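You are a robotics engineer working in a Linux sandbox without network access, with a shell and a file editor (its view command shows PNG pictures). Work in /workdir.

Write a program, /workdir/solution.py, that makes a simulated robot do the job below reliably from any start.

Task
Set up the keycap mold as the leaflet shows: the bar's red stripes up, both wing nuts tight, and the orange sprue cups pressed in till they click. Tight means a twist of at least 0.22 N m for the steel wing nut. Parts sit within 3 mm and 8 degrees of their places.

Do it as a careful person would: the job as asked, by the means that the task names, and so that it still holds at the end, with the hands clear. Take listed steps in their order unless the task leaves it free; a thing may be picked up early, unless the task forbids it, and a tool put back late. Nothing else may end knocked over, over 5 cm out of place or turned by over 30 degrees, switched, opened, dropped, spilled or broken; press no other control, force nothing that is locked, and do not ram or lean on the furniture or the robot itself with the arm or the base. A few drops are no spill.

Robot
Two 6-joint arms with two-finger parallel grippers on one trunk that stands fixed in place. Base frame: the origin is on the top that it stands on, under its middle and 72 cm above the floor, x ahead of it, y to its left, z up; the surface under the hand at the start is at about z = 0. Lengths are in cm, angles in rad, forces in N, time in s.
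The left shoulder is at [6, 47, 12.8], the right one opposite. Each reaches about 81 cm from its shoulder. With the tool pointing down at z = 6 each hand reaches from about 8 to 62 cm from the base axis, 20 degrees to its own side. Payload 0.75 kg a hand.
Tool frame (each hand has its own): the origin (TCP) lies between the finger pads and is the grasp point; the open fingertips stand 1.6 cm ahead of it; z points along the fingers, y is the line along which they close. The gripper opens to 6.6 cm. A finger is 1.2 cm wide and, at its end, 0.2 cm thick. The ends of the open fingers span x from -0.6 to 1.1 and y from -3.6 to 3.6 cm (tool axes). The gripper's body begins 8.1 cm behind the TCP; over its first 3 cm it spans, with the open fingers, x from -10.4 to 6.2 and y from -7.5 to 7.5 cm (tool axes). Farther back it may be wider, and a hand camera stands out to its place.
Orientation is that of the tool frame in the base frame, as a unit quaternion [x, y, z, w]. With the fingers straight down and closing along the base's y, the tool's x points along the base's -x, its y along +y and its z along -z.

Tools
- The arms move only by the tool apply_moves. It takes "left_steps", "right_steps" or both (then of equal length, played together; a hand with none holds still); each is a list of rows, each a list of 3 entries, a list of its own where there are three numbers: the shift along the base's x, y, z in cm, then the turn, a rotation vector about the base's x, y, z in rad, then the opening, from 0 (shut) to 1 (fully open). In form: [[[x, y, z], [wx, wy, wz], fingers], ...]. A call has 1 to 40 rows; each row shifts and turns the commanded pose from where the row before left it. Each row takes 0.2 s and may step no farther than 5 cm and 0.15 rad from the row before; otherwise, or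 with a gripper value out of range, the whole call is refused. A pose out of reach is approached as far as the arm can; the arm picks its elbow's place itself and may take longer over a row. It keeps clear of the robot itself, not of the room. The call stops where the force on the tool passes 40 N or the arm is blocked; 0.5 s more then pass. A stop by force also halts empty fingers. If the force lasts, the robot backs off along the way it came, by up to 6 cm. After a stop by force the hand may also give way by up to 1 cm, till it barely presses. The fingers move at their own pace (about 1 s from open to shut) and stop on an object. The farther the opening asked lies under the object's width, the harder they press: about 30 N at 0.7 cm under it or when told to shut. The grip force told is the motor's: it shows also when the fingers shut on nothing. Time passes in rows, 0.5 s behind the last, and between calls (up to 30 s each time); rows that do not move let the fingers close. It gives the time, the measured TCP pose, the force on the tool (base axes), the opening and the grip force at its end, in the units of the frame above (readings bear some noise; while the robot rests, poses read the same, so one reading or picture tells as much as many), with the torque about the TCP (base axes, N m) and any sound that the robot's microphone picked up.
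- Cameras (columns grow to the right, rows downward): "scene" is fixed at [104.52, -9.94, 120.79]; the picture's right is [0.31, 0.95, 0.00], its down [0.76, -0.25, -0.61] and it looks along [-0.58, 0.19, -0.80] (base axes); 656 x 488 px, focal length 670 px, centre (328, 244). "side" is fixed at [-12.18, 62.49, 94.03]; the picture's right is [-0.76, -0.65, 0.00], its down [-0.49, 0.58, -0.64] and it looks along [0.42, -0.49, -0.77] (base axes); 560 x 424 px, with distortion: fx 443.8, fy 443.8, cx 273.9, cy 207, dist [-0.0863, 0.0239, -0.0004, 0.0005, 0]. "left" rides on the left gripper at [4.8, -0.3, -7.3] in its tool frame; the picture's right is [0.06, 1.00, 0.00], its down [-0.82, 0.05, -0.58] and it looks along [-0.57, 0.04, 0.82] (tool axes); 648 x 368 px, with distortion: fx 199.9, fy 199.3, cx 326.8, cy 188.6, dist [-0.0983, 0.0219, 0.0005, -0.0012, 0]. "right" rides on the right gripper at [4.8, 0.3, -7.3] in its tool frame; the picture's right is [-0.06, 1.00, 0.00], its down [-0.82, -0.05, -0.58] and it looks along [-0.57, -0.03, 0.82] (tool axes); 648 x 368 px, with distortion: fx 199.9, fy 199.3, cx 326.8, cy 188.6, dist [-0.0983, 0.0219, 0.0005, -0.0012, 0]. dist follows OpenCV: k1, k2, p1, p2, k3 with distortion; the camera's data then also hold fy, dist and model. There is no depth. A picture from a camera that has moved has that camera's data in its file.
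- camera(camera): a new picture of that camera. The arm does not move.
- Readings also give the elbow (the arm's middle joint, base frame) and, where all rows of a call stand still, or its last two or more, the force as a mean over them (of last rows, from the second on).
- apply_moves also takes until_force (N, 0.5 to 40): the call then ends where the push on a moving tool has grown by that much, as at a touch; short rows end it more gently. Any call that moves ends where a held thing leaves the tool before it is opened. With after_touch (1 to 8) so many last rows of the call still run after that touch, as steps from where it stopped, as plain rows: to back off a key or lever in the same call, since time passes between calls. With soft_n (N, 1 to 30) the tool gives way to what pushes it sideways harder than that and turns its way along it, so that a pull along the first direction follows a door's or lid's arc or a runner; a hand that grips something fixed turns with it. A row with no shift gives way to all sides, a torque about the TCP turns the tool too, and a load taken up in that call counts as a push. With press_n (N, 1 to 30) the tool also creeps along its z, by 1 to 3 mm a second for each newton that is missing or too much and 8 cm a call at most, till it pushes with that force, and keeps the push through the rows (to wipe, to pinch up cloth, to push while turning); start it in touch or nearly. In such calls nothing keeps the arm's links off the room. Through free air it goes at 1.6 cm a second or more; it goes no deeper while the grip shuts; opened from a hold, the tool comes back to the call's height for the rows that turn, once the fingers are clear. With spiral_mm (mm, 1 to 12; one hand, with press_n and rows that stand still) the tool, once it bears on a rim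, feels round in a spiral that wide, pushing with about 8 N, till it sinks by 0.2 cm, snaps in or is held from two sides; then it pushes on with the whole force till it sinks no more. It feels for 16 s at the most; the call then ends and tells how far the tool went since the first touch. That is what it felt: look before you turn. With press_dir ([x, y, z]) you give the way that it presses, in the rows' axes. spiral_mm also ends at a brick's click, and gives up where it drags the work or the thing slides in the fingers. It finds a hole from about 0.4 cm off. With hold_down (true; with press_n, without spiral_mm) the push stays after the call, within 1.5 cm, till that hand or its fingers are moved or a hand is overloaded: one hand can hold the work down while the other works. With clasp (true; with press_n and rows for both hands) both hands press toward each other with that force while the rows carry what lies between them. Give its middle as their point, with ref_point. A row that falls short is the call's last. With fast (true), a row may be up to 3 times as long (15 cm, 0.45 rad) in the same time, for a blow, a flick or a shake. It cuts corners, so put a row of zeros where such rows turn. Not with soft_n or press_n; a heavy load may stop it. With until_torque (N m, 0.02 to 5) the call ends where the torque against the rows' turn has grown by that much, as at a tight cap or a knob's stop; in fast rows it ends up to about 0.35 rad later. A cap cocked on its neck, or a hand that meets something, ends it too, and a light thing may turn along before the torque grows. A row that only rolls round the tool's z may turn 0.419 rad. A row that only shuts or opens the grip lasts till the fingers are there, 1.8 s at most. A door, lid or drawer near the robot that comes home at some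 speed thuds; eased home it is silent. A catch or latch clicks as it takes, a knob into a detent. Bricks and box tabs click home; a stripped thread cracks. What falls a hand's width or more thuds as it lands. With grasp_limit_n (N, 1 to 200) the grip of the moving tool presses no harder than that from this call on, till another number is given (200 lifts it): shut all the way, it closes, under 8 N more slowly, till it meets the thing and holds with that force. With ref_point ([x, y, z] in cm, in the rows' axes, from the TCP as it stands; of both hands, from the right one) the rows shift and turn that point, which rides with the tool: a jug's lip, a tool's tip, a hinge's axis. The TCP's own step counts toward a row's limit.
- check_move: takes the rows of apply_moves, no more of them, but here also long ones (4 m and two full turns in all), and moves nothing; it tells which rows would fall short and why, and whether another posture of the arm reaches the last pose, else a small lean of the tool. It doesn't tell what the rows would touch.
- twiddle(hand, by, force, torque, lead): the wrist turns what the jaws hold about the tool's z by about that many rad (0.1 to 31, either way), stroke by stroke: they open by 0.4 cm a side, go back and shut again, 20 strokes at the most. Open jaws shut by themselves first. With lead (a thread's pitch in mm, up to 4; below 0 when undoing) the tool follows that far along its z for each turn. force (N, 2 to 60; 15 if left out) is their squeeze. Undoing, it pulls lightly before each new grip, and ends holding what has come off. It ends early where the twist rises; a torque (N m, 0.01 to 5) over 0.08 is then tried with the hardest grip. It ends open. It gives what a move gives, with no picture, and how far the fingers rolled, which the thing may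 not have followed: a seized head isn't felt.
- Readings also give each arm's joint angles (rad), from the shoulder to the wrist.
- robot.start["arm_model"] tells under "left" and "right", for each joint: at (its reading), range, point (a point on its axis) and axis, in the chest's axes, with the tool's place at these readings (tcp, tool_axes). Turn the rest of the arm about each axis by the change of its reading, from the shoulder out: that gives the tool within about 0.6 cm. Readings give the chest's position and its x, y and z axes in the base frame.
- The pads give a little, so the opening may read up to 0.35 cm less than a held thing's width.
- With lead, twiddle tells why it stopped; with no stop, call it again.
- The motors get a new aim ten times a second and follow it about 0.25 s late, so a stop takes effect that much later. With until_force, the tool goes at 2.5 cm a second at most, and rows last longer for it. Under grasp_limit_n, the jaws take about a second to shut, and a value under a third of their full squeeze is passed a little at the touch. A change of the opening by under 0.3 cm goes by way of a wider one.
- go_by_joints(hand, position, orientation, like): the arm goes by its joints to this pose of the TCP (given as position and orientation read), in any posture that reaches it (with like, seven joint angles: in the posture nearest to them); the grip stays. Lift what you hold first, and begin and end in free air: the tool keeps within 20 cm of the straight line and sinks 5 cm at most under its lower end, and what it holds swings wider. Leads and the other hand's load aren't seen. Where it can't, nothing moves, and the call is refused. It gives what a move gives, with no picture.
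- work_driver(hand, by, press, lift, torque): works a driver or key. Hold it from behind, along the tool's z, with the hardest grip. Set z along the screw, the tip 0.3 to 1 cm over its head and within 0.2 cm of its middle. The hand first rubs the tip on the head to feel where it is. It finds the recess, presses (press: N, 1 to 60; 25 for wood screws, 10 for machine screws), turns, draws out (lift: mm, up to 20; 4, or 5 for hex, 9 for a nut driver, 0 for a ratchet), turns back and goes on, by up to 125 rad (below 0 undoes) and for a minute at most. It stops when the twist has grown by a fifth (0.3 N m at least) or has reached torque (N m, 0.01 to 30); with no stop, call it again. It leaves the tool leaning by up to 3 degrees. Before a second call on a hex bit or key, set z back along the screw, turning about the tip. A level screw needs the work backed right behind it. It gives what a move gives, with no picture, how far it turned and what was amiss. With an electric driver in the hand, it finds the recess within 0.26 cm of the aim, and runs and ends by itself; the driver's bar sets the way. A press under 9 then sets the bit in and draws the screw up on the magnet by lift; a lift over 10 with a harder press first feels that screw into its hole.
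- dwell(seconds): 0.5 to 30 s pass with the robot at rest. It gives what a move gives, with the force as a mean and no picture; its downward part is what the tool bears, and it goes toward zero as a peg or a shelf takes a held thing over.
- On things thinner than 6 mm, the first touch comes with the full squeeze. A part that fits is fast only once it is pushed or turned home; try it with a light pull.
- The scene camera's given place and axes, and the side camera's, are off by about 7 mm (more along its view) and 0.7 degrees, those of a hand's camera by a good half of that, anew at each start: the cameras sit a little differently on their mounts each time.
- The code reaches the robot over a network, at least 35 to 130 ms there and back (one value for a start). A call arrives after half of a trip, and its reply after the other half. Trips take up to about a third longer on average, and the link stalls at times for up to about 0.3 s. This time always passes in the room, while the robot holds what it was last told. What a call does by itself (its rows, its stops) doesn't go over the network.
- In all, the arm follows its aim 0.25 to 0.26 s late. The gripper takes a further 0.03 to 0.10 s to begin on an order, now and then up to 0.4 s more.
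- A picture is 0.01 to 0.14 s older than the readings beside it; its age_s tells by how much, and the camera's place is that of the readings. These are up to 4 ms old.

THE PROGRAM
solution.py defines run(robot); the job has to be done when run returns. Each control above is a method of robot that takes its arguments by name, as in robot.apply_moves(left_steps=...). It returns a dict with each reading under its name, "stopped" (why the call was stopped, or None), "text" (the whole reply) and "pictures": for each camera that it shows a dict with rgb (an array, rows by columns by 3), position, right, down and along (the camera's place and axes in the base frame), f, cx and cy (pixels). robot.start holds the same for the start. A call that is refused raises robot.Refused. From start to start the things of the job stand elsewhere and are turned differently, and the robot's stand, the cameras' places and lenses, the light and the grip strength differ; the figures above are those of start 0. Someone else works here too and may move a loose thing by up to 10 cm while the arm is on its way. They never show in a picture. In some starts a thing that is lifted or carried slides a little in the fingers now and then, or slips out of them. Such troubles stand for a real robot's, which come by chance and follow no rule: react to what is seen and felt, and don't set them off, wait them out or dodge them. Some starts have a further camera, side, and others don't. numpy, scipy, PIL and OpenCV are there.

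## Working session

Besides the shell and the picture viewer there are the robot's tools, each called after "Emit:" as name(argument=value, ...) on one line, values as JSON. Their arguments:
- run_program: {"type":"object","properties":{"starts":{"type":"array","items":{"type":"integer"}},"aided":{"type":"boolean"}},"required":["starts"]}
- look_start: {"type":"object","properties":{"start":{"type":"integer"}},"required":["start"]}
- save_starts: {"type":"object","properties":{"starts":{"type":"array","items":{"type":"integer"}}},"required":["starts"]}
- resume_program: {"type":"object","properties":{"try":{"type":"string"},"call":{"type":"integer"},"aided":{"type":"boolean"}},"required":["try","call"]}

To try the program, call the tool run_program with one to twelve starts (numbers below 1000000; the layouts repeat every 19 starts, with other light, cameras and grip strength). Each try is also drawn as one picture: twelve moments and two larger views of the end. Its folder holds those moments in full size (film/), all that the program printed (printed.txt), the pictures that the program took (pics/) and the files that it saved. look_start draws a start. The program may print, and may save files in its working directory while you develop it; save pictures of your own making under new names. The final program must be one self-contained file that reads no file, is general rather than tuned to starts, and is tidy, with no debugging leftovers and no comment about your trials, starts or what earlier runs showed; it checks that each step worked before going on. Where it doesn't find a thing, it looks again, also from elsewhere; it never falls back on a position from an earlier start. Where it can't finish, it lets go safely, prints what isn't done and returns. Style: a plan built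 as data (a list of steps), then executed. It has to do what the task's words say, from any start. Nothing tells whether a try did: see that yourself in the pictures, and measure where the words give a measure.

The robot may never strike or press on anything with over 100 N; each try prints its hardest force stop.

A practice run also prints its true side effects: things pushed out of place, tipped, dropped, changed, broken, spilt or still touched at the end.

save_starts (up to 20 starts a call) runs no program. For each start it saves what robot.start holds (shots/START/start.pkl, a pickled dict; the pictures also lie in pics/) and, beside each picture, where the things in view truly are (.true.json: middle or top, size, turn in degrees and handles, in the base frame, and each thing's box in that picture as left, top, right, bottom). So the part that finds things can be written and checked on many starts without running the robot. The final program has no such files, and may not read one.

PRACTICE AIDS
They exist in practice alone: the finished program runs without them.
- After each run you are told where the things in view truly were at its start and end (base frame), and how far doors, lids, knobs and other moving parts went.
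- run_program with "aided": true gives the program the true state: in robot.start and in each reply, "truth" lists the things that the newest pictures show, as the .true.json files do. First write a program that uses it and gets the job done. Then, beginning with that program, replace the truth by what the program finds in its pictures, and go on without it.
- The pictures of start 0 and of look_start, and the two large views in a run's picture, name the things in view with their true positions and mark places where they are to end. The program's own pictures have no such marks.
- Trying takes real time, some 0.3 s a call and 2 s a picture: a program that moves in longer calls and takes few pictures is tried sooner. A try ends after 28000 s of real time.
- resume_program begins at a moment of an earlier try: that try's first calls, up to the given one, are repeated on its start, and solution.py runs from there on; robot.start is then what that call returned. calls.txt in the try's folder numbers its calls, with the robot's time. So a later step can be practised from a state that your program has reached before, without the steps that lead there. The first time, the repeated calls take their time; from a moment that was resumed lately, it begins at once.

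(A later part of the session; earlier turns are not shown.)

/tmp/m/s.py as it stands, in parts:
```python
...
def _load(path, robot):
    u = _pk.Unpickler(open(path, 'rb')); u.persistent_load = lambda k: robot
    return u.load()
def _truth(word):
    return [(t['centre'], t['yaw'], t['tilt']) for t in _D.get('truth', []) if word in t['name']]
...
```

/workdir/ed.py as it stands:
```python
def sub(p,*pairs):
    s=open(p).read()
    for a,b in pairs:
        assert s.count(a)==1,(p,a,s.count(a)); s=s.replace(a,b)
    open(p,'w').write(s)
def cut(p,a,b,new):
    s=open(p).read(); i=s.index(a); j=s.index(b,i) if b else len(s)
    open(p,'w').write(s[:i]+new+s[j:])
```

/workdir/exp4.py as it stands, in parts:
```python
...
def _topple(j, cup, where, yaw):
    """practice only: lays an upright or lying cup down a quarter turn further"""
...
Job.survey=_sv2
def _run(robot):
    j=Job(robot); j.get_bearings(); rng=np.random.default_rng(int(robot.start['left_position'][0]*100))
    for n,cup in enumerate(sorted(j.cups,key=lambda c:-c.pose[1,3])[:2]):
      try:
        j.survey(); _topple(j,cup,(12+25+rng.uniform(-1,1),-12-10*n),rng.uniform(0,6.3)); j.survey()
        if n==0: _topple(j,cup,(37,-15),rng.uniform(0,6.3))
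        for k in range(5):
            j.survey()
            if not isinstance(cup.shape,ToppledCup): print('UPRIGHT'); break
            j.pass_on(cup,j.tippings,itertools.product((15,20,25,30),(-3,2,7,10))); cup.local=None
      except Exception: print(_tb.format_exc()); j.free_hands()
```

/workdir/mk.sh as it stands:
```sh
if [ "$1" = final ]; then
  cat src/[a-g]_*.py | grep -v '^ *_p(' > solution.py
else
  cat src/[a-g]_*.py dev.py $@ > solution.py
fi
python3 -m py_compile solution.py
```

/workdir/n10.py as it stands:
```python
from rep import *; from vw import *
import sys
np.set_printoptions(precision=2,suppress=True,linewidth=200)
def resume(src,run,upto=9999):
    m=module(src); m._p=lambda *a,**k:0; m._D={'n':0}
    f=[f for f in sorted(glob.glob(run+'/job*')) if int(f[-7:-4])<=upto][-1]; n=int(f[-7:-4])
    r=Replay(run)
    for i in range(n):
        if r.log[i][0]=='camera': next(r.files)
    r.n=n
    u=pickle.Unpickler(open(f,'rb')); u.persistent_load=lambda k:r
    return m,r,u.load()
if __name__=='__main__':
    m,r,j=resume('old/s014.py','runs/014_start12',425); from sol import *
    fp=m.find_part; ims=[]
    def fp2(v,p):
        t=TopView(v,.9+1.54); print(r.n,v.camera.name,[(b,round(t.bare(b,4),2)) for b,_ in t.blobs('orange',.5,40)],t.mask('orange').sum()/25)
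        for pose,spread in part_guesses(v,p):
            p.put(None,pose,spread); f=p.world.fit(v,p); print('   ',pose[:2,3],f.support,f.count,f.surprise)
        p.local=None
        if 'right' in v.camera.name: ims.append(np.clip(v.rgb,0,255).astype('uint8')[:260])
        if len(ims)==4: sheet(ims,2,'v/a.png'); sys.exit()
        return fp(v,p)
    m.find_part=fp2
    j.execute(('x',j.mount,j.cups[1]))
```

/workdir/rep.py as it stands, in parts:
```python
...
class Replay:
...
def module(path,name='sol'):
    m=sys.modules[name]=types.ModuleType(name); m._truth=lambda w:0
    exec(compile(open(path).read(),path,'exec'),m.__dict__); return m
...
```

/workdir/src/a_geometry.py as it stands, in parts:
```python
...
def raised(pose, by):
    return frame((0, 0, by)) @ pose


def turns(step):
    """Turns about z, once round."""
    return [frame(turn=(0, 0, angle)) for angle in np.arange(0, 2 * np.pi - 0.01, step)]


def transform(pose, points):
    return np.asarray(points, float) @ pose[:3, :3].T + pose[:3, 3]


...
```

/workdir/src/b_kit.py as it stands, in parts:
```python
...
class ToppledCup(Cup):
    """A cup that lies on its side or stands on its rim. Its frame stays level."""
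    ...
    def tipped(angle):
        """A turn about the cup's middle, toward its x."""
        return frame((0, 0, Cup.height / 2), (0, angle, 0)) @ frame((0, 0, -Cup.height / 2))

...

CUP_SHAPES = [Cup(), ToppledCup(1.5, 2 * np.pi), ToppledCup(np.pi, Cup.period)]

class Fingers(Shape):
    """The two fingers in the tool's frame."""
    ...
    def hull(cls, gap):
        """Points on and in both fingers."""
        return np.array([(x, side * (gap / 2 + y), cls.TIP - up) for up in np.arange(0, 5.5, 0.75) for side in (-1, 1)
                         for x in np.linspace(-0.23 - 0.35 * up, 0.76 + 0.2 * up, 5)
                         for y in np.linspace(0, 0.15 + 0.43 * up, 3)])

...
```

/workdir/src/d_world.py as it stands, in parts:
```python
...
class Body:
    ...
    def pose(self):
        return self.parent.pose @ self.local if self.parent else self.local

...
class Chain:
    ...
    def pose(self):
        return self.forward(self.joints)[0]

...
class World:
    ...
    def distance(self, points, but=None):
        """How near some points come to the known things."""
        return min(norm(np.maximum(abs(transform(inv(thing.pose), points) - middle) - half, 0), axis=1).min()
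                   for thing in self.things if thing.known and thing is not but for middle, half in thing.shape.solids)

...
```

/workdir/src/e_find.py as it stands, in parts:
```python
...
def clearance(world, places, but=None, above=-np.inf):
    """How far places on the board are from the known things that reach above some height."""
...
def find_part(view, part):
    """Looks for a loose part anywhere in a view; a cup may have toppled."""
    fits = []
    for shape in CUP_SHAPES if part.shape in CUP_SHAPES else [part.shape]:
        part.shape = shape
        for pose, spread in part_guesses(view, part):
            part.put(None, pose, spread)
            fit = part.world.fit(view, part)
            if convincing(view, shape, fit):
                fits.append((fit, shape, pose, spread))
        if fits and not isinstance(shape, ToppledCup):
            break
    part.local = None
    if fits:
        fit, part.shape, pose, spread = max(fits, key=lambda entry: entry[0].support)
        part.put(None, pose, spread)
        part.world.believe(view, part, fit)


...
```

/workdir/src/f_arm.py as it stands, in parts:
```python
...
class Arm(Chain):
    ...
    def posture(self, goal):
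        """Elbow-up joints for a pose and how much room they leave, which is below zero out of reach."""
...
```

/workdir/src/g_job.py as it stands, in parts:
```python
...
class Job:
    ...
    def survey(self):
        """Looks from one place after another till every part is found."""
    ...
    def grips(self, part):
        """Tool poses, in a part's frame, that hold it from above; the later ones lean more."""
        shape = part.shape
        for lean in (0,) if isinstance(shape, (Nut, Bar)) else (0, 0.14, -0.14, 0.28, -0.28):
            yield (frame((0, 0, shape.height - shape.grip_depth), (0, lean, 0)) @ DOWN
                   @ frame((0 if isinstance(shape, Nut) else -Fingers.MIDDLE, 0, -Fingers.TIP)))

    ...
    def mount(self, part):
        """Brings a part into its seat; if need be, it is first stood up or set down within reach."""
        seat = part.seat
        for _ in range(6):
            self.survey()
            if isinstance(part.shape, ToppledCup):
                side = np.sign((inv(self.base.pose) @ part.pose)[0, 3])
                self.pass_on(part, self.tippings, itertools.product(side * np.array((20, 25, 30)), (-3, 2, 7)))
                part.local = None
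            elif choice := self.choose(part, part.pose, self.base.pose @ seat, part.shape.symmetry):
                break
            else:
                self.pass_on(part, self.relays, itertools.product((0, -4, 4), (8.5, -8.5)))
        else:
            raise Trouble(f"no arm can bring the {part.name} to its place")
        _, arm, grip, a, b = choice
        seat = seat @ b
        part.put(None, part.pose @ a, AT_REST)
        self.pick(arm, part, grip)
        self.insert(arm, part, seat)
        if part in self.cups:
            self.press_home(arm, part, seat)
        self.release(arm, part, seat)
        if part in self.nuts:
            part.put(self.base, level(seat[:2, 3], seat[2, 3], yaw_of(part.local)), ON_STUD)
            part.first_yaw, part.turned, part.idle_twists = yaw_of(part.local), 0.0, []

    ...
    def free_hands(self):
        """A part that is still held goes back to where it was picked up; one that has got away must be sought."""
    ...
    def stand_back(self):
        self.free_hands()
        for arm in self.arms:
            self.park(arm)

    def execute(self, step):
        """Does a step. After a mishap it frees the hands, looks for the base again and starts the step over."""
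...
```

Emit:
run_program(starts=[44,45,46], aided=true)

```text
start 44: the program ran to its end; ended at 26 s after 17 calls; force stops 0; side effects: none; picture: runs/031_start44/film.png
truly, at the start (base frame, cm): pink mold block middle [22.2, 20.5, 2.0], turned -86.0 degrees; small mold core middle [29.7, -25.5, 1.7], turned -93.0 degrees; teal mold block middle [26.2, 29.0, 2.0], turned -89.0 degrees; large mold core middle [21.7, -18.5, 1.7], turned -89.0 degrees; yellow mold block middle [30.2, 22.5, 2.0], turned -87.0 degrees; medium mold core middle [29.2, -17.5, 1.7], turned -91.0 degrees; mold clamp bar middle [18.7, 1.5, 2.3], turned -90.0 degrees; steel wing nut middle [38.2, 24.5, 1.9], turned -90.0 degrees; steel wing nut middle [38.2, 31.5, 1.9], turned -90.0 degrees; sprue cup middle [38.2, -22.5, 2.0], turned -90.0 degrees; sprue cup middle [38.2, -27.8, 2.0], turned -90.0 degrees; sprue cup middle [38.2, -33.1, 2.0], turned -90.0 degrees; mold clamp base middle [27.2, 1.5, 4.3], turned -90.0 degrees; keycap mold board middle [30.7, 1.5, 1.0], turned -90.0 degrees; yellow tray middle [27.2, -50.5, 1.5], turned -90.0 degrees
truly, at the end (base frame, cm): pink mold block middle [22.2, 20.5, 2.0], turned -86.0 degrees; small mold core middle [29.7, -25.5, 1.7], turned -93.0 degrees; teal mold block middle [26.2, 29.0, 2.0], turned -89.0 degrees; large mold core middle [21.7, -18.5, 1.7], turned -89.0 degrees; yellow mold block middle [30.2, 22.5, 2.0], turned -87.0 degrees; medium mold core middle [29.2, -17.5, 1.7], turned -91.0 degrees; mold clamp bar middle [18.7, 1.5, 2.3], turned -90.0 degrees; steel wing nut middle [38.2, 24.5, 1.9], turned -90.0 degrees; steel wing nut middle [38.2, 31.5, 1.9], turned -90.0 degrees; sprue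 cup middle [38.2, -22.5, 2.0], turned -90.0 degrees; sprue cup middle [38.2, -27.8, 2.0], turned -90.0 degrees; sprue cup middle [38.2, -33.1, 2.0], turned -90.0 degrees; yellow tray middle [27.2, -50.5, 1.5], turned -90.0 degrees; mold clamp base middle [27.2, 1.5, 4.3], turned -90.0 degrees; keycap mold board middle [30.7, 1.5, 1.0], turned -90.0 degrees; keycap mold leaflet middle [58.1, 40.0, 13.3], turned -90.0 degrees
                                                                                                                                                                                                                                                                                                                                                                                                                                                                                                                                                                                                                                                                                                                                                                                                                                                                                                                                                                                                                                                                                                                                                                                                                                                                                                                                                                                                                                                                                                                                                                                                                                                                                                                                                                                                                                                                                                                                                                                                                                                   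                                                                                                                                                                                                                                                                                                                                                                                                                                                                                                                                         real 43

start 45: the program ran to its end; ended at 18 s after 12 calls; force stops 0; side effects: none; picture: runs/031_start45/film.png
truly, at the start (base frame, cm): pink mold block middle [22.2, 20.5, 2.0], turned -86.0 degrees; small mold core middle [29.7, -25.5, 1.7], turned -93.0 degrees; teal mold block middle [26.2, 29.0, 2.0], turned -89.0 degrees; large mold core middle [21.7, -18.5, 1.7], turned -89.0 degrees; yellow mold block middle [30.2, 22.5, 2.0], turned -87.0 degrees; medium mold core middle [29.2, -17.5, 1.7], turned -91.0 degrees; mold clamp bar middle [18.7, 1.5, 2.3], turned -90.0 degrees; steel wing nut middle [38.2, 24.5, 1.9], turned -90.0 degrees; steel wing nut middle [38.2, 31.5, 1.9], turned -90.0 degrees; sprue cup middle [38.2, -22.5, 2.0], turned -90.0 degrees; sprue cup middle [38.2, -27.8, 2.0], turned -90.0 degrees; sprue cup middle [38.2, -33.1, 2.0], turned -90.0 degrees; mold clamp base middle [27.2, 1.5, 4.3], turned -90.0 degrees; keycap mold board middle [30.7, 1.5, 1.0], turned -90.0 degrees; yellow tray middle [27.2, -50.5, 1.5], turned -90.0 degrees
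truly, at the end (base frame, cm): pink mold block middle [22.2, 20.5, 2.0], turned -86.0 degrees; small mold core middle [29.7, -25.5, 1.7], turned -93.0 degrees; teal mold block middle [26.2, 29.0, 2.0], turned -89.0 degrees; large mold core middle [21.7, -18.5, 1.7], turned -89.0 degrees; yellow mold block middle [30.2, 22.5, 2.0], turned -87.0 degrees; medium mold core middle [29.2, -17.5, 1.7], turned -91.0 degrees; mold clamp bar middle [18.7, 1.5, 2.3], turned -90.0 degrees; steel wing nut middle [38.2, 24.5, 1.9], turned -90.0 degrees; steel wing nut middle [38.2, 31.5, 1.9], turned -90.0 degrees; sprue cup middle [38.2, -22.5, 2.0], turned -90.0 degrees; sprue cup middle [38.2, -27.8, 2.0], turned -90.0 degrees; sprue cup middle [38.2, -33.1, 2.0], turned -90.0 degrees; mold clamp base middle [27.2, 1.5, 4.3], turned -90.0 degrees; keycap mold board middle [30.7, 1.5, 1.0], turned -90.0 degrees; yellow tray middle [27.2, -50.5, 1.5], turned -90.0 degrees; keycap mold leaflet middle [58.8, 45.6, 13.3], turned -90.0 degrees
                                                                                                                                                                                                                                                                                                                                                                                                                                                                                                                                                                                                                                                                                                                                                                                                                                                                                                                                                                                                                                                                                                                                                                                                                                                                                                                                                                                                        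                                                                                                                                                                                                                                                                                                                                                                                                                                                                                                                                                                                                                                                                                                                                                                                                                                                                                                                                                                                                                                                                                                                                                                                    real 31

start 46: the program ran to its end; ended at 29 s after 18 calls; force stops 0; side effects: none; picture: runs/031_start46/film.png
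truly, at the start (base frame, cm): pink mold block middle [22.2, 20.5, 2.0], turned -86.0 degrees; small mold core middle [29.7, -25.5, 1.7], turned -93.0 degrees; teal mold block middle [26.2, 29.0, 2.0], turned -89.0 degrees; large mold core middle [21.7, -18.5, 1.7], turned -89.0 degrees; yellow mold block middle [30.2, 22.5, 2.0], turned -87.0 degrees; medium mold core middle [29.2, -17.5, 1.7], turned -91.0 degrees; mold clamp bar middle [18.7, 1.5, 2.3], turned -90.0 degrees; steel wing nut middle [38.2, 24.5, 1.9], turned -90.0 degrees; steel wing nut middle [38.2, 31.5, 1.9], turned -90.0 degrees; sprue cup middle [38.2, -22.5, 2.0], turned -90.0 degrees; sprue cup middle [38.2, -27.8, 2.0], turned -90.0 degrees; sprue cup middle [38.2, -33.1, 2.0], turned -90.0 degrees; mold clamp base middle [27.2, 1.5, 4.3], turned -90.0 degrees; keycap mold board middle [30.7, 1.5, 1.0], turned -90.0 degrees; yellow tray middle [27.2, -50.5, 1.5], turned -90.0 degrees
truly, at the end (base frame, cm): pink mold block middle [22.2, 20.5, 2.0], turned -86.0 degrees; small mold core middle [29.7, -25.5, 1.7], turned -93.0 degrees; teal mold block middle [26.2, 29.0, 2.0], turned -89.0 degrees; large mold core middle [21.7, -18.5, 1.7], turned -89.0 degrees; yellow mold block middle [30.2, 22.5, 2.0], turned -87.0 degrees; medium mold core middle [29.2, -17.5, 1.7], turned -91.0 degrees; mold clamp bar middle [18.7, 1.5, 2.3], turned -90.0 degrees; steel wing nut middle [38.2, 24.5, 1.9], turned -90.0 degrees; steel wing nut middle [38.2, 31.5, 1.9], turned -90.0 degrees; sprue cup middle [38.2, -22.5, 2.0], turned -90.0 degrees; sprue cup middle [38.2, -27.8, 2.0], turned -90.0 degrees; sprue cup middle [38.2, -33.1, 2.0], turned -90.0 degrees; keycap mold board middle [30.7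, 1.5, 1.0], turned -90.0 degrees; mold clamp base middle [27.2, 1.5, 4.3], turned -90.0 degrees; yellow tray middle [27.2, -50.5, 1.5], turned -90.0 degrees; keycap mold leaflet middle [58.6, 45.9, 13.3], turned -89.0 degrees
                                                                                                                                                                                                                                                                                                                                                                                                                                                                                                                                                                                                                                                                                                                                                                                                                                                                                                                                                                                                                                                                                                                                                                                                                                                                                                                                                                                                                                                                                                                                                                                                                                                                                                                                                                                                                                                                                                                                                                                                                                                                                                                                                                                                                                                             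                                                                                                                                                                                                                                                                                                                               real 48
```

```bash
cd /workdir; cut -c1-250 runs/031_start45/printed.txt | head -30
```

```text
   [6 t6] look l base:100
   [8 t11] look r base:100 bar:100
   [10 t14] look l base:92 yebl:100 tebl:100
   [12 t18] look r base:92 copibl:100 coyebl:100 spcu1:100
Traceback (most recent call last):
  File "solution.py", line 1566, in run
    try: _run(_Robot(robot))
         ~~~~^^^^^^^^^^^^^^^
  File "solution.py", line 1590, in _run
    j=Job(robot); j.get_bearings(); rng=np.random.default_rng(int(robot.start['left_position'][0]*100))
                  ~~~~~~~~~~~~~~^^
  File "solution.py", line 1434, in get_bearings
    self.survey()
    ~~~~~~~~~~~^^
  File "solution.py", line 1587, in _sv2
    _sv(j); print('SURVEY',[(CUP_SHAPES.index(c.shape),c.pose[:2,3].round(1),round(np.degrees(yaw_of(c.pose)))) for c in j.cups if not c.parent],_truth('cup'))
                             ~~~~~~~~~~~~~~~~^^^^^^^^^
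ValueError: <sol.Cup object at 0x7f8c02795bd0> is not in list

                                                                                                                                                                                                                                                          
```

```bash
cd /workdir; sed -i 's/if part.shape in CUP_SHAPES else/if isinstance(part.shape, Cup) else/' src/e_find.py; sh mk.sh exp4.py; cat src/[a-g]_*.py > old/s032.py
```

```text
(no output)
```

Emit:
run_program(starts=[45,46], aided=true)

```text
start 45: the program ran to its end; ended at 84 s after 50 calls; force stops 0; side effects: none; picture: runs/032_start45/film.png
truly, at the start (base frame, cm): pink mold block middle [22.2, 20.5, 2.0], turned -86.0 degrees; small mold core middle [29.7, -25.5, 1.7], turned -93.0 degrees; teal mold block middle [26.2, 29.0, 2.0], turned -89.0 degrees; large mold core middle [21.7, -18.5, 1.7], turned -89.0 degrees; yellow mold block middle [30.2, 22.5, 2.0], turned -87.0 degrees; medium mold core middle [29.2, -17.5, 1.7], turned -91.0 degrees; mold clamp bar middle [18.7, 1.5, 2.3], turned -90.0 degrees; steel wing nut middle [38.2, 24.5, 1.9], turned -90.0 degrees; steel wing nut middle [38.2, 31.5, 1.9], turned -90.0 degrees; sprue cup middle [38.2, -22.5, 2.0], turned -90.0 degrees; sprue cup middle [38.2, -27.8, 2.0], turned -90.0 degrees; sprue cup middle [38.2, -33.1, 2.0], turned -90.0 degrees; mold clamp base middle [27.2, 1.5, 4.3], turned -90.0 degrees; keycap mold board middle [30.7, 1.5, 1.0], turned -90.0 degrees; yellow tray middle [27.2, -50.5, 1.5], turned -90.0 degrees
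truly, at the end (base frame, cm): pink mold block middle [22.2, 20.5, 2.0], turned -86.0 degrees; small mold core middle [29.7, -25.5, 1.7], turned -93.0 degrees; teal mold block middle [26.2, 29.0, 2.0], turned -89.0 degrees; large mold core middle [21.7, -18.5, 1.7], turned -89.0 degrees; yellow mold block middle [30.2, 22.5, 2.0], turned -87.0 degrees; medium mold core middle [29.2, -17.5, 1.7], turned -91.0 degrees; mold clamp bar middle [18.7, 1.5, 2.3], turned -90.0 degrees; steel wing nut middle [38.2, 24.5, 1.9], turned -90.0 degrees; steel wing nut middle [38.2, 31.5, 1.9], turned -90.0 degrees; sprue cup middle [37.6, -12.1, 2.0], turned 0.0 degrees; sprue cup middle [38.2, -21.8, 2.0], turned 92.0 degrees; sprue cup middle [38.2, -33.1, 2.0], turned -90.0 degrees; mold clamp base middle [27.2, 1.5, 4.3], turned -90.0 degrees; keycap mold board middle [30.7, 1.5, 1.0], turned -90.0 degrees; keycap mold leaflet middle [58.8, 45.6, 13.3], turned -90.0 degrees; purple t-shirt middle [33.1, 70.1, 2.4], its own corners (two of the hem, then the upper outer ends) [[26.3, 69.1, 0.1], [28.8, 69.3, 0.2], [36.4, 65.6, 0.1], [25.6, 81.0, 0.1]], the middle of its top edge [37.7, 75.1, 0.2], 20% lying open
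                                                                                                                                                                                                                                                                                                                                                                                                                                                                                                                                                                                                                                                                                                                                                                                                                                                                                                                                                                                                                                                                                                                                                                                                                                                                                                                                                                                                                                                                                                                                                                                                                                                                                                                                                                                                                                                                                                                                                                                                                                                                                                                                                                                                                                                                                                                                                                                                                                                                                                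                                                                                           real 137

start 46: the program ran to its end; ended at 81 s after 51 calls; force stops 0; side effects: none; picture: runs/032_start46/film.png
truly, at the start (base frame, cm): pink mold block middle [22.2, 20.5, 2.0], turned -86.0 degrees; small mold core middle [29.7, -25.5, 1.7], turned -93.0 degrees; teal mold block middle [26.2, 29.0, 2.0], turned -89.0 degrees; large mold core middle [21.7, -18.5, 1.7], turned -89.0 degrees; yellow mold block middle [30.2, 22.5, 2.0], turned -87.0 degrees; medium mold core middle [29.2, -17.5, 1.7], turned -91.0 degrees; mold clamp bar middle [18.7, 1.5, 2.3], turned -90.0 degrees; steel wing nut middle [38.2, 24.5, 1.9], turned -90.0 degrees; steel wing nut middle [38.2, 31.5, 1.9], turned -90.0 degrees; sprue cup middle [38.2, -22.5, 2.0], turned -90.0 degrees; sprue cup middle [38.2, -27.8, 2.0], turned -90.0 degrees; sprue cup middle [38.2, -33.1, 2.0], turned -90.0 degrees; mold clamp base middle [27.2, 1.5, 4.3], turned -90.0 degrees; keycap mold board middle [30.7, 1.5, 1.0], turned -90.0 degrees; yellow tray middle [27.2, -50.5, 1.5], turned -90.0 degrees
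truly, at the end (base frame, cm): pink mold block middle [22.2, 20.5, 2.0], turned -86.0 degrees; small mold core middle [29.7, -25.5, 1.7], turned -93.0 degrees; teal mold block middle [26.2, 29.0, 2.0], turned -89.0 degrees; large mold core middle [21.7, -18.5, 1.7], turned -89.0 degrees; yellow mold block middle [30.2, 22.5, 2.0], turned -87.0 degrees; medium mold core middle [29.2, -17.5, 1.7], turned -91.0 degrees; mold clamp bar middle [18.7, 1.5, 2.3], turned -90.0 degrees; steel wing nut middle [38.2, 24.5, 1.9], turned -90.0 degrees; steel wing nut middle [38.2, 31.5, 1.9], turned -90.0 degrees; sprue cup middle [38.5, -11.5, 2.0], turned 3.0 degrees; sprue cup middle [36.4, -21.9, 2.0], turned -78.0 degrees; sprue cup middle [38.2, -33.1, 2.0], turned -90.0 degrees; mold clamp base middle [27.2, 1.5, 4.3], turned -90.0 degrees; keycap mold board middle [30.7, 1.5, 1.0], turned -90.0 degrees; keycap mold leaflet middle [58.6, 45.9, 13.3], turned -89.0 degrees; purple t-shirt middle [33.1, 70.1, 2.4], its own corners (two of the hem, then the upper outer ends) [[26.3, 69.1, 0.1], [28.8, 69.3, 0.2], [36.4, 65.6, 0.1], [25.6, 81.0, 0.1]], the middle of its top edge [37.7, 75.1, 0.2], 20% lying open
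                                                                                                                                                                                                                                                                                                                                                                                                                                                                                                                                                                                                                                                                                                                                                                                                                                                                                                                                                                                                                                                                                                                                                                                                                                                                                                                                                                                                                                                                                                                                                                                                                                                                                                                                                                                                                                                                                                                                                                                                                                                                                                                                                                                                                                                                                                                                                                                                                                                                                                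                                                                                           real 132
```

```bash
cd /workdir; for s in 45 46; do sed -E 's/ (base|bar|..bl|co..bl|winu.):[0-9]+//g; s/np.float64|array//g' runs/032_start$s/printed.txt | cut -c1-230 | head -80; done
```

```text
   [6 t6] look l
   [8 t11] look r
   [10 t14] look l
   [12 t17] look r spcu1:100
SURVEY [(0, ([ 37.8, -22.7]), 142), (0, ([ 37.7, -33.2]), 132), (0, ([ 37.7, -27.9]), 165)] [([38.2, -22.5, 2.0], -90.0, 0), ([38.2, -27.8, 2.0], -90.0, 0), ([38.2, -33.1, 2.0], -90.0, 0)]
SURVEY [(0, ([ 37.8, -22.7]), 142), (0, ([ 37.7, -33.2]), 132), (0, ([ 37.7, -27.9]), 165)] [([38.2, -22.5, 2.0], -90.0, 0), ([38.2, -27.8, 2.0], -90.0, 0), ([38.2, -33.1, 2.0], -90.0, 0)]
   pick sprue cup 1 right 34.0
   [14 t21] look r spcu1:97
   [16 t22] look r spcu1:97
   miss [0.05 0.06 0.13] [-0.   0.2  0.1]
   [19 t30] look r spcu1:96
   [23 t34] look r spcu1:92
   [25 t37] look l
   [27 t42] look r
SURVEY [(1, ([ 37.3, -12.2]), -98), (0, ([ 37.7, -33.2]), 132), (0, ([ 37.7, -27.9]), 165)] [([37.6, -12.1, 2.0], -1.0, 79), ([38.2, -27.8, 2.0], -90.0, 0), ([38.2, -33.1, 2.0], -90.0, 0)]
Traceback (most recent call last):
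  File "solution.py", line 1594, in _run
    if n==0: _topple(j,cup,(37,-15),rng.uniform(0,6.3))
             ~~~~~~~^^^^^^^^^^^^^^^^^^^^^^^^^^^^^^^^^^^
  File "solution.py", line 1582, in _topple
    grip,turn,end=best
    ^^^^^^^^^^^^^
TypeError: cannot unpack non-iterable NoneType object

SURVEY [(1, ([ 37.3, -12.2]), -98), (0, ([ 37.7, -33.2]), 132), (0, ([ 37.7, -27.9]), 165)] [([37.6, -12.1, 2.0], -1.0, 79), ([38.2, -27.8, 2.0], -90.0, 0), ([38.2, -33.1, 2.0], -90.0, 0)]
   pick sprue cup 3 right 34.0
   [29 t46] look r spcu2:93 spcu3:97
   [31 t48] look r spcu2:100 spcu3:97
   miss [-0.05 -0.04 -0.05] [-0.1  0.4 -0.2]
   [35 t60] look r spcu1:82 spcu2:97 spcu3:88
   [39 t65] look r spcu1:74 spcu2:95 spcu3:95
   [41 t66] look l
   [43 t73] look r
SURVEY [(1, ([ 37.3, -12.2]), -101), (0, ([ 37.7, -33.2]), 131), (1, ([ 37.8, -21.9]), -11)] [([37.6, -12.1, 2.0], 0.0, 79), ([38.2, -21.8, 2.0], 92.0, 79), ([38.2, -33.1, 2.0], -90.0, 0)]
SURVEY [(1, ([ 37.3, -12.2]), -101), (0, ([ 37.7, -33.2]), 131), (1, ([ 37.8, -21.9]), -11)] [([37.6, -12.1, 2.0], 0.0, 79), ([38.2, -21.8, 2.0], 92.0, 79), ([38.2, -33.1, 2.0], -90.0, 0)]
   [46 t78] look r
   [48 t81] look r spcu1:97
   [50 t83] look r
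Traceback (most recent call last):
  File "solution.py", line 1598, in _run
    j.pass_on(cup,j.tippings,itertools.product((15,20,25,30),(-3,2,7,10))); cup.local=None
    ~~~~~~~~~^^^^^^^^^^^^^^^^^^^^^^^^^^^^^^^^^^^^^^^^^^^^^^^^^^^^^^^^^^^^^
  File "solution.py", line 1331, in pass_on
    raise Trouble(f"no arm can bring the {part.name} to its place")
<run_path>.Trouble: no arm can bring the sprue cup 3 to its place

                                                                                                                                                                                                                                      
   [6 t7] look l
   [8 t12] look r
   [10 t15] look l
   [12 t19] look r spcu1:100
SURVEY [(0, ([ 37.7, -22.9]), 143), (0, ([ 37.6, -33.5]), 133), (0, ([ 37.6, -28.2]), 156)] [([38.2, -22.5, 2.0], -90.0, 0), ([38.2, -27.8, 2.0], -90.0, 0), ([38.2, -33.1, 2.0], -90.0, 0)]
SURVEY [(0, ([ 37.7, -22.9]), 143), (0, ([ 37.6, -33.5]), 133), (0, ([ 37.6, -28.2]), 156)] [([38.2, -22.5, 2.0], -90.0, 0), ([38.2, -27.8, 2.0], -90.0, 0), ([38.2, -33.1, 2.0], -90.0, 0)]
   pick sprue cup 1 right 34.0
   [14 t22] look r spcu1:97
   [16 t24] look r spcu1:97
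   miss [-0.13  0.09  0.01] [0.2 0.5 0.2]
   [18 t26] look r spcu1:97
   miss [ 0.07  0.04 -0.1 ] [-0.  -0.1  0. ]
   [21 t34] look r spcu1:90
   [25 t39] look r spcu1:85
   [27 t41] look l
   [29 t47] look r
SURVEY [(1, ([ 38.1, -12. ]), -94), (0, ([ 37.6, -33.5]), 133), (0, ([ 37.7, -28.2]), 156)] [([38.5, -11.6, 2.0], 3.0, 79), ([38.2, -27.8, 2.0], -90.0, 0), ([38.2, -33.1, 2.0], -90.0, 0)]
Traceback (most recent call last):
  File "solution.py", line 1594, in _run
    if n==0: _topple(j,cup,(37,-15),rng.uniform(0,6.3))
             ~~~~~~~^^^^^^^^^^^^^^^^^^^^^^^^^^^^^^^^^^^
  File "solution.py", line 1582, in _topple
    grip,turn,end=best
    ^^^^^^^^^^^^^
TypeError: cannot unpack non-iterable NoneType object

SURVEY [(1, ([ 38.1, -12. ]), -94), (0, ([ 37.6, -33.5]), 133), (0, ([ 37.7, -28.2]), 156)] [([38.5, -11.6, 2.0], 3.0, 79), ([38.2, -27.8, 2.0], -90.0, 0), ([38.2, -33.1, 2.0], -90.0, 0)]
   pick sprue cup 3 right 34.0
   [31 t51] look r spcu2:96 spcu3:97
   [33 t53] look r spcu2:100 spcu3:97
   miss [0.02 0.01 0.01] [ 0.2  0.  -0. ]
   [36 t60] look r spcu1:61 spcu2:100 spcu3:93
   [40 t65] look r spcu1:65 spcu2:100 spcu3:92
   [42 t66] look l
   [44 t70] look r
SURVEY [(1, ([ 38.1, -11.9]), -94), (0, ([ 37.6, -33.4]), 133), (1, ([ 35.9, -22.3]), 176)] [([38.5, -11.5, 2.0], 3.0, 79), ([36.4, -21.9, 2.0], -78.0, 79), ([38.2, -33.1, 2.0], -90.0, 0)]
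SURVEY [(1, ([ 38.1, -11.9]), -94), (0, ([ 37.6, -33.4]), 133), (1, ([ 35.9, -22.3]), 176)] [([38.5, -11.5, 2.0], 3.0, 79), ([36.4, -21.9, 2.0], -78.0, 79), ([38.2, -33.1, 2.0], -90.0, 0)]
   [47 t75] look r
   [49 t78] look r spcu1:95
   [51 t81] look r
Traceback (most recent call last):
  File "solution.py", line 1598, in _run
    j.pass_on(cup,j.tippings,itertools.product((15,20,25,30),(-3,2,7,10))); cup.local=None
    ~~~~~~~~~^^^^^^^^^^^^^^^^^^^^^^^^^^^^^^^^^^^^^^^^^^^^^^^^^^^^^^^^^^^^^
  File "solution.py", line 1331, in pass_on
    raise Trouble(f"no arm can bring the {part.name} to its place")
<run_path>.Trouble: no arm can bring the sprue cup 3 to its place

                                                                                                                                                                                                                                      
```

```bash
cd /workdir; cat old/s032.py exp4.py > /tmp/x.py; cat > n16.py <<'E'
from n10 import *
import traceback
m=module('/tmp/x.py'); m._p=lambda *a,**k:0; m._tb=traceback; m._D={'n':0}
tp=m.Job.tippings
def t2(j,cup,spots):
    print('SPOTS',[s[:2,3].round() for s in spots]); arm=j.arms[1]; g=next(j.grips(cup))
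    for t in (cup.shape.tipped(m.LEAN),*m.turns(np.pi)):
        tool=cup.pose@t@g
        print(j.world.distance(m.transform(tool,m.Fingers.PALM),cup),j.world.distance(m.transform(tool,m.Fingers.hull(3.7)),cup),arm.posture(tool),arm.posture(m.raised(tool,8))[1])
    return tp(j,cup,spots)
m.Job.tippings=t2
m._run(Replay('runs/032_start45'))
E
python3 n16.py 2>&1 | grep -A3 SPOTS | cut -c1-250
```

```text
SPOTS [array([17., 22.]), array([20., 27.])]
6.839363241860648 5.638886772158329 (array([0.48, 0.64, 1.41, 0.36, 1.58, 0.58]), np.float64(0.4780687846926682)) 0.3223276234003146
7.6105874406466825 5.26518573707824 (array([0.66, 0.33, 1.8 , 0.  , 1.01, 0.85]), np.float64(0.7084802533074777)) 0.8520267886578484
4.221845651059327 5.224777276572514 (array([ 0.67,  0.32,  1.82, -0.  ,  1.  , -2.28]), np.float64(0.6743712368748659)) 0.674243627880173
SPOTS []
6.836239596745329 5.678139204609589 (array([0.48, 0.64, 1.41, 0.36, 1.58, 0.58]), np.float64(0.4782625435344393)) 0.3224906956502066
7.612622612246059 5.300102401335519 (array([0.66, 0.33, 1.81, 0.  , 1.01, 0.85]), np.float64(0.7083851153320031)) 0.8521031557647115
4.21900774771291 5.2257600538363755 (array([ 0.67,  0.32,  1.82, -0.  ,  1.  , -2.28]), np.float64(0.6744617023624025)) 0.674334025995941
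SPOTS []
6.836572792294346 5.682220759642972 (array([0.48, 0.64, 1.41, 0.36, 1.58, 0.58]), np.float64(0.4782863169675614)) 0.3224353866137305
7.6100918913514635 5.304020916193482 (array([0.66, 0.33, 1.81, 0.  , 1.01, 0.85]), np.float64(0.708341015971089)) 0.8521384593257496
4.217343833990086 5.224913714001544 (array([ 0.67,  0.32,  1.82, -0.  ,  1.  , -2.28]), np.float64(0.6742102008987306)) 0.6740826908007623
```

```bash
cd /workdir; python3 - <<'E'
from ed import *
sub('src/g_job.py',("itertools.product(side * np.array((20, 25, 30)), (-3, 2, 7))","itertools.product(side * np.array((20, 25, 30)), (-8, -3, 2, 7))"))
sub('src/b_kit.py',("ToppledCup(1.5,","ToppledCup(1.4,"))
cut('exp4.py','def _run',None,'''def _run(robot):
    j=_load(_JOB,robot); rng=np.random.default_rng(_SEED)
    for n,cup in enumerate(sorted(j.cups,key=lambda c:-c.pose[1,3])):
      try:
        j.survey()
        if _INV[n]: _topple(j,cup,(26,-26),rng.uniform(0,6.3)); j.survey()
        while 1:
            a=rng.uniform(0,6.3); w=np.array([38.2,-22.5])+rng.uniform(5,10)*np.array([np.cos(a),np.sin(a)])
            if w[0]<44.5 and clearance(j.world,[w],cup)[0]>3: break
        _topple(j,cup,w,rng.uniform(0,6.3))
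      except Exception: print(_tb.format_exc()); j.free_hands()
      j.execute(('cup',j.mount,cup))
    j.stand_back()
''')
sub('exp4.py',("CUP_SHAPES.index(c.shape)","[k for k in range(3) if CUP_SHAPES[k] is c.shape]"),("_truth('cup'))","[t for t in _truth('cup') if t[0][2]<4])"))
E
echo "_JOB='/workdir/runs/030_start47/job_580.pkl'; _SEED=1; _INV=(1,0,1)" > par.py; sh mk.sh exp4.py par.py; cat src/[a-g]_*.py > old/s033.py
cat > cl.sh <<'E'
sed -E 's/ (base|bar|..bl|co..bl|winu.):[0-9]+//g; s/np.float64|array//g' runs/$1/printed.txt | grep -vE 'look .$|   (press|down|held) |^ *$' | cut -c1-200 | tr '\n' '|' | sed -E 's/ +/ /g; s/\|(SURVEY|==|Try|Trace| spot)/\n\1/g; s/ t[0-9]+\] look//g'
E
```

```text
(no output)
```

Emit:
resume_program(try="030_start47", call=580, aided=true)

```text
start 47: the program ran to its end; ended at 1119 s after 276 calls; force stops 0; side effects: none; picture: runs/033_start47/film.png
truly, at the start (base frame, cm): pink mold block middle [22.2, 20.5, 2.0], turned -86.0 degrees; small mold core middle [29.7, -25.5, 1.7], turned -93.0 degrees; teal mold block middle [26.2, 29.0, 2.0], turned -89.0 degrees; large mold core middle [21.7, -18.5, 1.7], turned -89.0 degrees; yellow mold block middle [30.2, 22.5, 2.0], turned -87.0 degrees; medium mold core middle [29.2, -17.5, 1.7], turned -91.0 degrees; mold clamp bar middle [18.7, 1.5, 2.3], turned -90.0 degrees; steel wing nut middle [38.2, 24.5, 1.9], turned -90.0 degrees; steel wing nut middle [38.2, 31.5, 1.9], turned -90.0 degrees; sprue cup middle [38.2, -22.5, 2.0], turned -90.0 degrees; sprue cup middle [38.2, -27.8, 2.0], turned -90.0 degrees; sprue cup middle [38.2, -33.1, 2.0], turned -90.0 degrees; mold clamp base middle [27.2, 1.5, 4.3], turned -90.0 degrees; keycap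 mold board middle [30.7, 1.5, 1.0], turned -90.0 degrees; yellow tray middle [27.2, -50.5, 1.5], turned -90.0 degrees; keycap mold leaflet middle [58.2, 43.5, 13.3], turned -90.0 degrees
truly, at the end (base frame, cm): pink mold block middle [27.2, 7.5, 3.2], turned -90.0 degrees; small mold core middle [27.2, 7.5, 4.5], turned -90.0 degrees; teal mold block middle [27.2, 1.6, 3.2], turned -90.0 degrees; large mold core middle [27.2, 1.5, 4.5], turned -90.0 degrees; yellow mold block middle [27.2, -4.5, 3.2], turned -90.0 degrees; medium mold core middle [27.2, -4.6, 4.5], turned -90.0 degrees; mold clamp bar middle [27.2, 1.5, 5.7], turned -90.0 degrees; steel wing nut middle [27.3, 12.7, 7.0], turned 122.0 degrees; steel wing nut middle [27.2, -9.7, 7.0], turned -168.0 degrees; sprue cup middle [27.2, 1.5, 6.5], turned -87.0 degrees; sprue cup middle [27.2, -4.5, 6.5], turned 180.0 degrees; sprue cup middle [23.9, -23.4, 2.0], turned 27.0 degrees; yellow tray middle [27.2, -50.5, 1.5], turned -90.0 degrees; keycap mold leaflet middle [58.2, 43.5, 13.3], turned -90.0 degrees; mold clamp base middle [27.2, 1.5, 4.3], turned -90.0 degrees; keycap mold board middle [30.7, 1.5, 1.0], turned -90.0 degrees
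                                                                                                                                                                                                                                                                                                                                                                                                                                                                                                                                                                                                                                                                                                                                                                                                                                                                                                                                                                                                                                                                                                                                                                                                                                                                                                                                                                                                                                                                                                                                                                                                                                                                                                                                                                                                                                                                                                                                                                                                                                                                                                                                                                                                                                                                                                                                                                                                                                                                                                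                                                                                           real 718
```

```bash
cd /workdir; sh cl.sh 033_start47
```

```text
SURVEY [([], ([ 37.3, -27.9]), 157), ([], ([ 37.4, -22.6]), -161), ([], ([ 37.3, -33.2]), 164)] []| pick sprue cup 2 right 34.0| [2 r spcu2:100| [4 r spcu2:100| miss [-0.14 0.06 0.11] [0.2 0.1 0. ]| [6 r spcu2:100| miss [0.05 0.04 0.04] [ 0.1 -0.5 -0. ]| [9 r spcu1:70 spcu2:93| [13 r spcu1:94 spcu2:95
SURVEY [([], ([ 37.4, -27.9]), 157), ([1], ([ 25.9, -25.8]), -179), ([], ([ 37.4, -33.2]), 164)] [([26.6, -25.6, 2.0], -81.0, 79), ([38.2, -27.8, 2.0], -90.0, 0), ([38.2, -33.1, 2.0], -90.0, 0)]
Traceback (most recent call last):| File "solution.py", line 1598, in _run| _topple(j,cup,w,rng.uniform(0,6.3))| ~~~~~~~^^^^^^^^^^^^^^^^^^^^^^^^^^^^| File "solution.py", line 1582, in _topple| grip,turn,end=best| ^^^^^^^^^^^^^|TypeError: cannot unpack non-iterable NoneType object
== STEP cup call 15
SURVEY [([], ([ 37.4, -27.9]), 157), ([1], ([ 25.9, -25.8]), -179), ([], ([ 37.4, -33.2]), 164)] [([26.6, -25.6, 2.0], -81.0, 79), ([38.2, -27.8, 2.0], -90.0, 0), ([38.2, -33.1, 2.0], -90.0, 0)]| [17 r spcu2:97| [19 r spcu1:100 spcu2:92 spcu3:100
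 spot 76 -2.26 [ 18.638 -22.7 ] (([ 1.22 , -0.062, 2.541, -0.987, 0.68 , -1.146]), (0.380222965275906)) (([ 0.481, 0.146, 2.392, 0.891, 1.114, -2.494]), (0.4600761349713084))| pick sprue cup 2 right 34.0| [23 r spcu2:86| [25 r spcu2:88| miss [-0.04 0.05 0.04] [ 0.4 0.3 -0.2]| [28 r spcu2:93| [32 r spcu2:92
SURVEY [([], ([ 37.4, -27.9]), 157), ([0], ([ 19.6, -23.9]), 88), ([], ([ 37.4, -33.2]), 168)] [([20.2, -23.9, 2.0], -90.0, 0), ([38.2, -27.8, 2.0], -90.0, 0), ([38.2, -33.1, 2.0], -90.0, 0)]| pick sprue cup 2 right 0.0| [38 r spcu1:93 spcu2:100| [40 r spcu2:100| miss [-0.07 -0.05 -0.06] [-0.1 -0. -0.1]| [44 r spcu2:85| [46 r spcu2:87| miss [ 0.03 -0.03 0.04] [ 0. -0.1 0. ]| [48 r spcu2:87| >> 49 apply_moves {'heard': 'snap'}| [52 r spcu2:65| left [-0.002 -0.009 -0.047 0.006 0.007 0. ] -0.05
SURVEY [([], ([ 37.4, -27.8]), 157), ([], ([ 37.4, -33.1]), 168)] [([38.2, -27.8, 2.0], -90.0, 0), ([38.2, -33.1, 2.0], -90.0, 0)]| pick sprue cup 1 right 34.0| [54 r spcu1:100 spcu3:100| [56 r spcu1:100 spcu3:95| miss [-0.16 0.03 -0.02] [ 0.2 0.1 -0.1]| [58 r spcu1:100 spcu3:95| miss [ 0. -0.02 -0.05] [ 0.1 -0.4 -0. ]| [61 r! spcu1:87| [65 r! spcu1:92
== STEP cup call 65| [85 l spcu2:94| [88 r spcu2:100
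SURVEY [([1], ([ 35.5, -16. ]), -63), ([], ([ 37.4, -33.1]), 180)] [([36.0, -15.9, 2.0], 60.0, 79), ([38.2, -33.1, 2.0], -90.0, 0)]
 spot 9 -0.83 [ 34.487 -23.518] (([0.804, 0.384, 1.714, 0.001, 1.043, 1.899]), (0.7377402463351791)) (([ 0.686, 0.23 , 1.957, -0.001, 0.955, 0.69 ]), (0.6548023574625847))| pick sprue cup 1 right 0.0| [92 r spcu1:94 spcu3:91| [94 r spcu1:95 spcu3:95| miss [-0.17 -0.05 -0.12] [-0.1 0.5 0.1]| [96 r spcu1:97 spcu3:98| miss [ 0.07 -0.04 -0.1 ] [-0.1 -0.1 -0.1]| [99 r spcu1:93| [103 r spcu1:100| [111 r spcu3:96
SURVEY [([1], ([ 34.6, -23.5]), 1), ([], ([ 37.4, -33.1]), -180)] [([35.2, -23.6, 2.0], 126.0, 79), ([38.2, -33.1, 2.0], -90.0, 0)]
 spot 9 -2.1 [ 30.567 -23.495] (([0.526, 0.578, 1.527, 0.28 , 1.576, 0.434]), (0.523486098994106)) (([ 1.241, 0.094, 2.476, -1.327, 0.796, 2.34 ]), (0.4959216239222422))| pick sprue cup 1 right 34.0| [119 r spcu1:94| [121 r spcu1:98| miss [-0.14 -0.04 -0. ] [-0.2 0. -0.1]| [123 r spcu1:92| miss [-0.07 -0.03 -0.02] [-0. -0.5 -0. ]| [126 r spcu1:93| [130 r spcu1:94 spcu3:88
SURVEY [([0], ([ 29.4, -23. ]), 119), ([], ([ 37.4, -33.1]), -179)] [([30.0, -23.0, 2.0], 164.0, 0), ([38.2, -33.1, 2.0], -90.0, 0)]| pick sprue cup 1 right 0.0| [136 r spcu1:100| [138 r spcu1:100| miss [ 0.06 -0.17 -0.09] [-0.2 -0.2 -1.7]| [140 r spcu1:98| miss [ 0.06 -0.04 -0.08] [ 0.2 -0.2 0. ]| [144 r spcu1:85 spcu2:73| [146 r spcu1:82 spcu2:78| miss [-0.03 -0.05 -0.12] [-0.4 -0.1 -0.1]| [148 r spcu1:89 spcu2:75| >> 149 apply_moves {'heard': 'snap'}| [152 r spcu1:73 spcu2:73| left [-0.007 -0.021 -0.038 0.003 0.002 0. ] -0.04
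SURVEY [([], ([ 37.4, -33.1]), -179)] [([38.2, -33.1, 2.0], -90.0, 0)]| pick sprue cup 3 right 34.0| [154 r spcu3:100| [156 r spcu3:97| miss [-0.08 -0.11 0.13] [-0.2 0.1 0. ]| [158 r spcu3:97| miss [ 0.07 -0.07 0.16] [ 0. -0.3 0.1]| [161 r spcu3:85| [165 r spcu3:84| [169 r spcu1:100
SURVEY [([1], ([ 25.8, -25.9]), 153)] [([26.5, -26.0, 2.0], 90.0, 79)]| pick sprue cup 3 right 34.0| [179 r spcu3:97| [181 r spcu3:93| miss [-0.07 -0.02 0.06] [-0.2 0.2 -0.3]| [184 r/6! spcu3:93| [188 r! spcu3:52!
== STEP cup call 188
SURVEY [([2], ([ 33.4, -24.6]), 110)] [([34.0, -24.6, 2.0], 106.0, 180)]| [194 r spcu3:100| [196 r spcu1:100
 spot 123 -2.41 [ 25.568 -23.457] (([0.334, 0.224, 2.137, 0.762, 0.959, 1.033]), (0.6591427994360044)) (([ 1.441, 0.068, 2.516, -1.199, 0.894, 2.401]), (0.4908207599571003))| pick sprue cup 3 right 34.0| [198 r spcu3:83| [200 r spcu3:75| miss [-0.11 0.02 -0. ] [ 0.1 0.4 -0.3]| [203 r spcu3:81| [207 r spcu3:28!| [211 r spcu1:100| [227 l spcu2:94| [230 r spcu1:92 spcu2:100
SURVEY [([1], ([ 23.3, -23.4]), -26)] [([23.9, -23.4, 2.0], 27.0, 49)]| [232 r spcu3:41!
 spot 11 -2.25 [ 35.575 -23.496] (([0.574, 0.225, 2.136, 0.552, 1.179, 0.711]), (0.8708878437236917)) (([ 1.065, 0.14 , 2.402, -1.426, 0.706, 2.274]), (0.4060533009932981))| pick sprue cup 3 right 34.0| [234 r spcu3:41!
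Trying to cup: the sprue cup 3 is not where it was
SURVEY [([1], ([ 23.2, -23.4]), -40)] [([23.9, -23.4, 2.0], 27.0, 49)]| [240 r spcu3:40!
 spot 11 -2.25 [ 35.575 -23.494] (([0.536, 0.16 , 2.236, 0.65 , 1.074, 0.812]), (0.7706614480958126)) (([ 1.065, 0.14 , 2.402, -1.426, 0.706, 2.274]), (0.4062198142856451))| pick sprue cup 3 right 34.0| [242 r spcu3:35!
Trying to cup: the sprue cup 3 is not where it was
SURVEY [([1], ([ 23.2, -23.4]), -41)] [([23.9, -23.4, 2.0], 27.0, 49)]| [248 r spcu3:36!| [252 r spcu1:100
 spot 109 -2.41 [ 20.574 -23.421] (([0.533, 0.155, 2.244, 0.658, 1.065, 0.82 ]), (0.7630282654057973)) (([ 1.652, 0.066, 2.519, -1.056, 0.994, 2.462]), (0.4875018189468491))| pick sprue cup 3 right 34.0| [254 r spcu3:34!
Trying to cup: the sprue cup 3 is not where it was
SURVEY [([1], ([ 23.2, -23.4]), -41)] [([23.9, -23.4, 2.0], 27.0, 49)]| [260 r spcu3:30!
 spot 11 -2.25 [ 35.576 -23.489] (([0.532, 0.152, 2.249, 0.664, 1.059, 0.825]), (0.7573755278907052)) (([ 1.065, 0.141, 2.402, -1.426, 0.706, 2.274]), (0.4064514163421145))| pick sprue cup 3 right 34.0| [262 r spcu3:36!
Trying to cup: the sprue cup 3 is not where it was
SURVEY [([1], ([ 23.2, -23.4]), -41)] [([23.9, -23.4, 2.0], 27.0, 49)]| [268 r spcu3:38!| [272 r spcu1:100
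 spot 109 -2.41 [ 20.575 -23.415] (([0.532, 0.152, 2.249, 0.663, 1.06 , 0.824]), (0.7576929261951763)) (([ 1.652, 0.067, 2.519, -1.056, 0.994, 2.462]), (0.48771884763014406))| pick sprue cup 3 right 34.0| [274 r spcu3:37!
Trying to cup: the sprue cup 3 is not where it was| |
```

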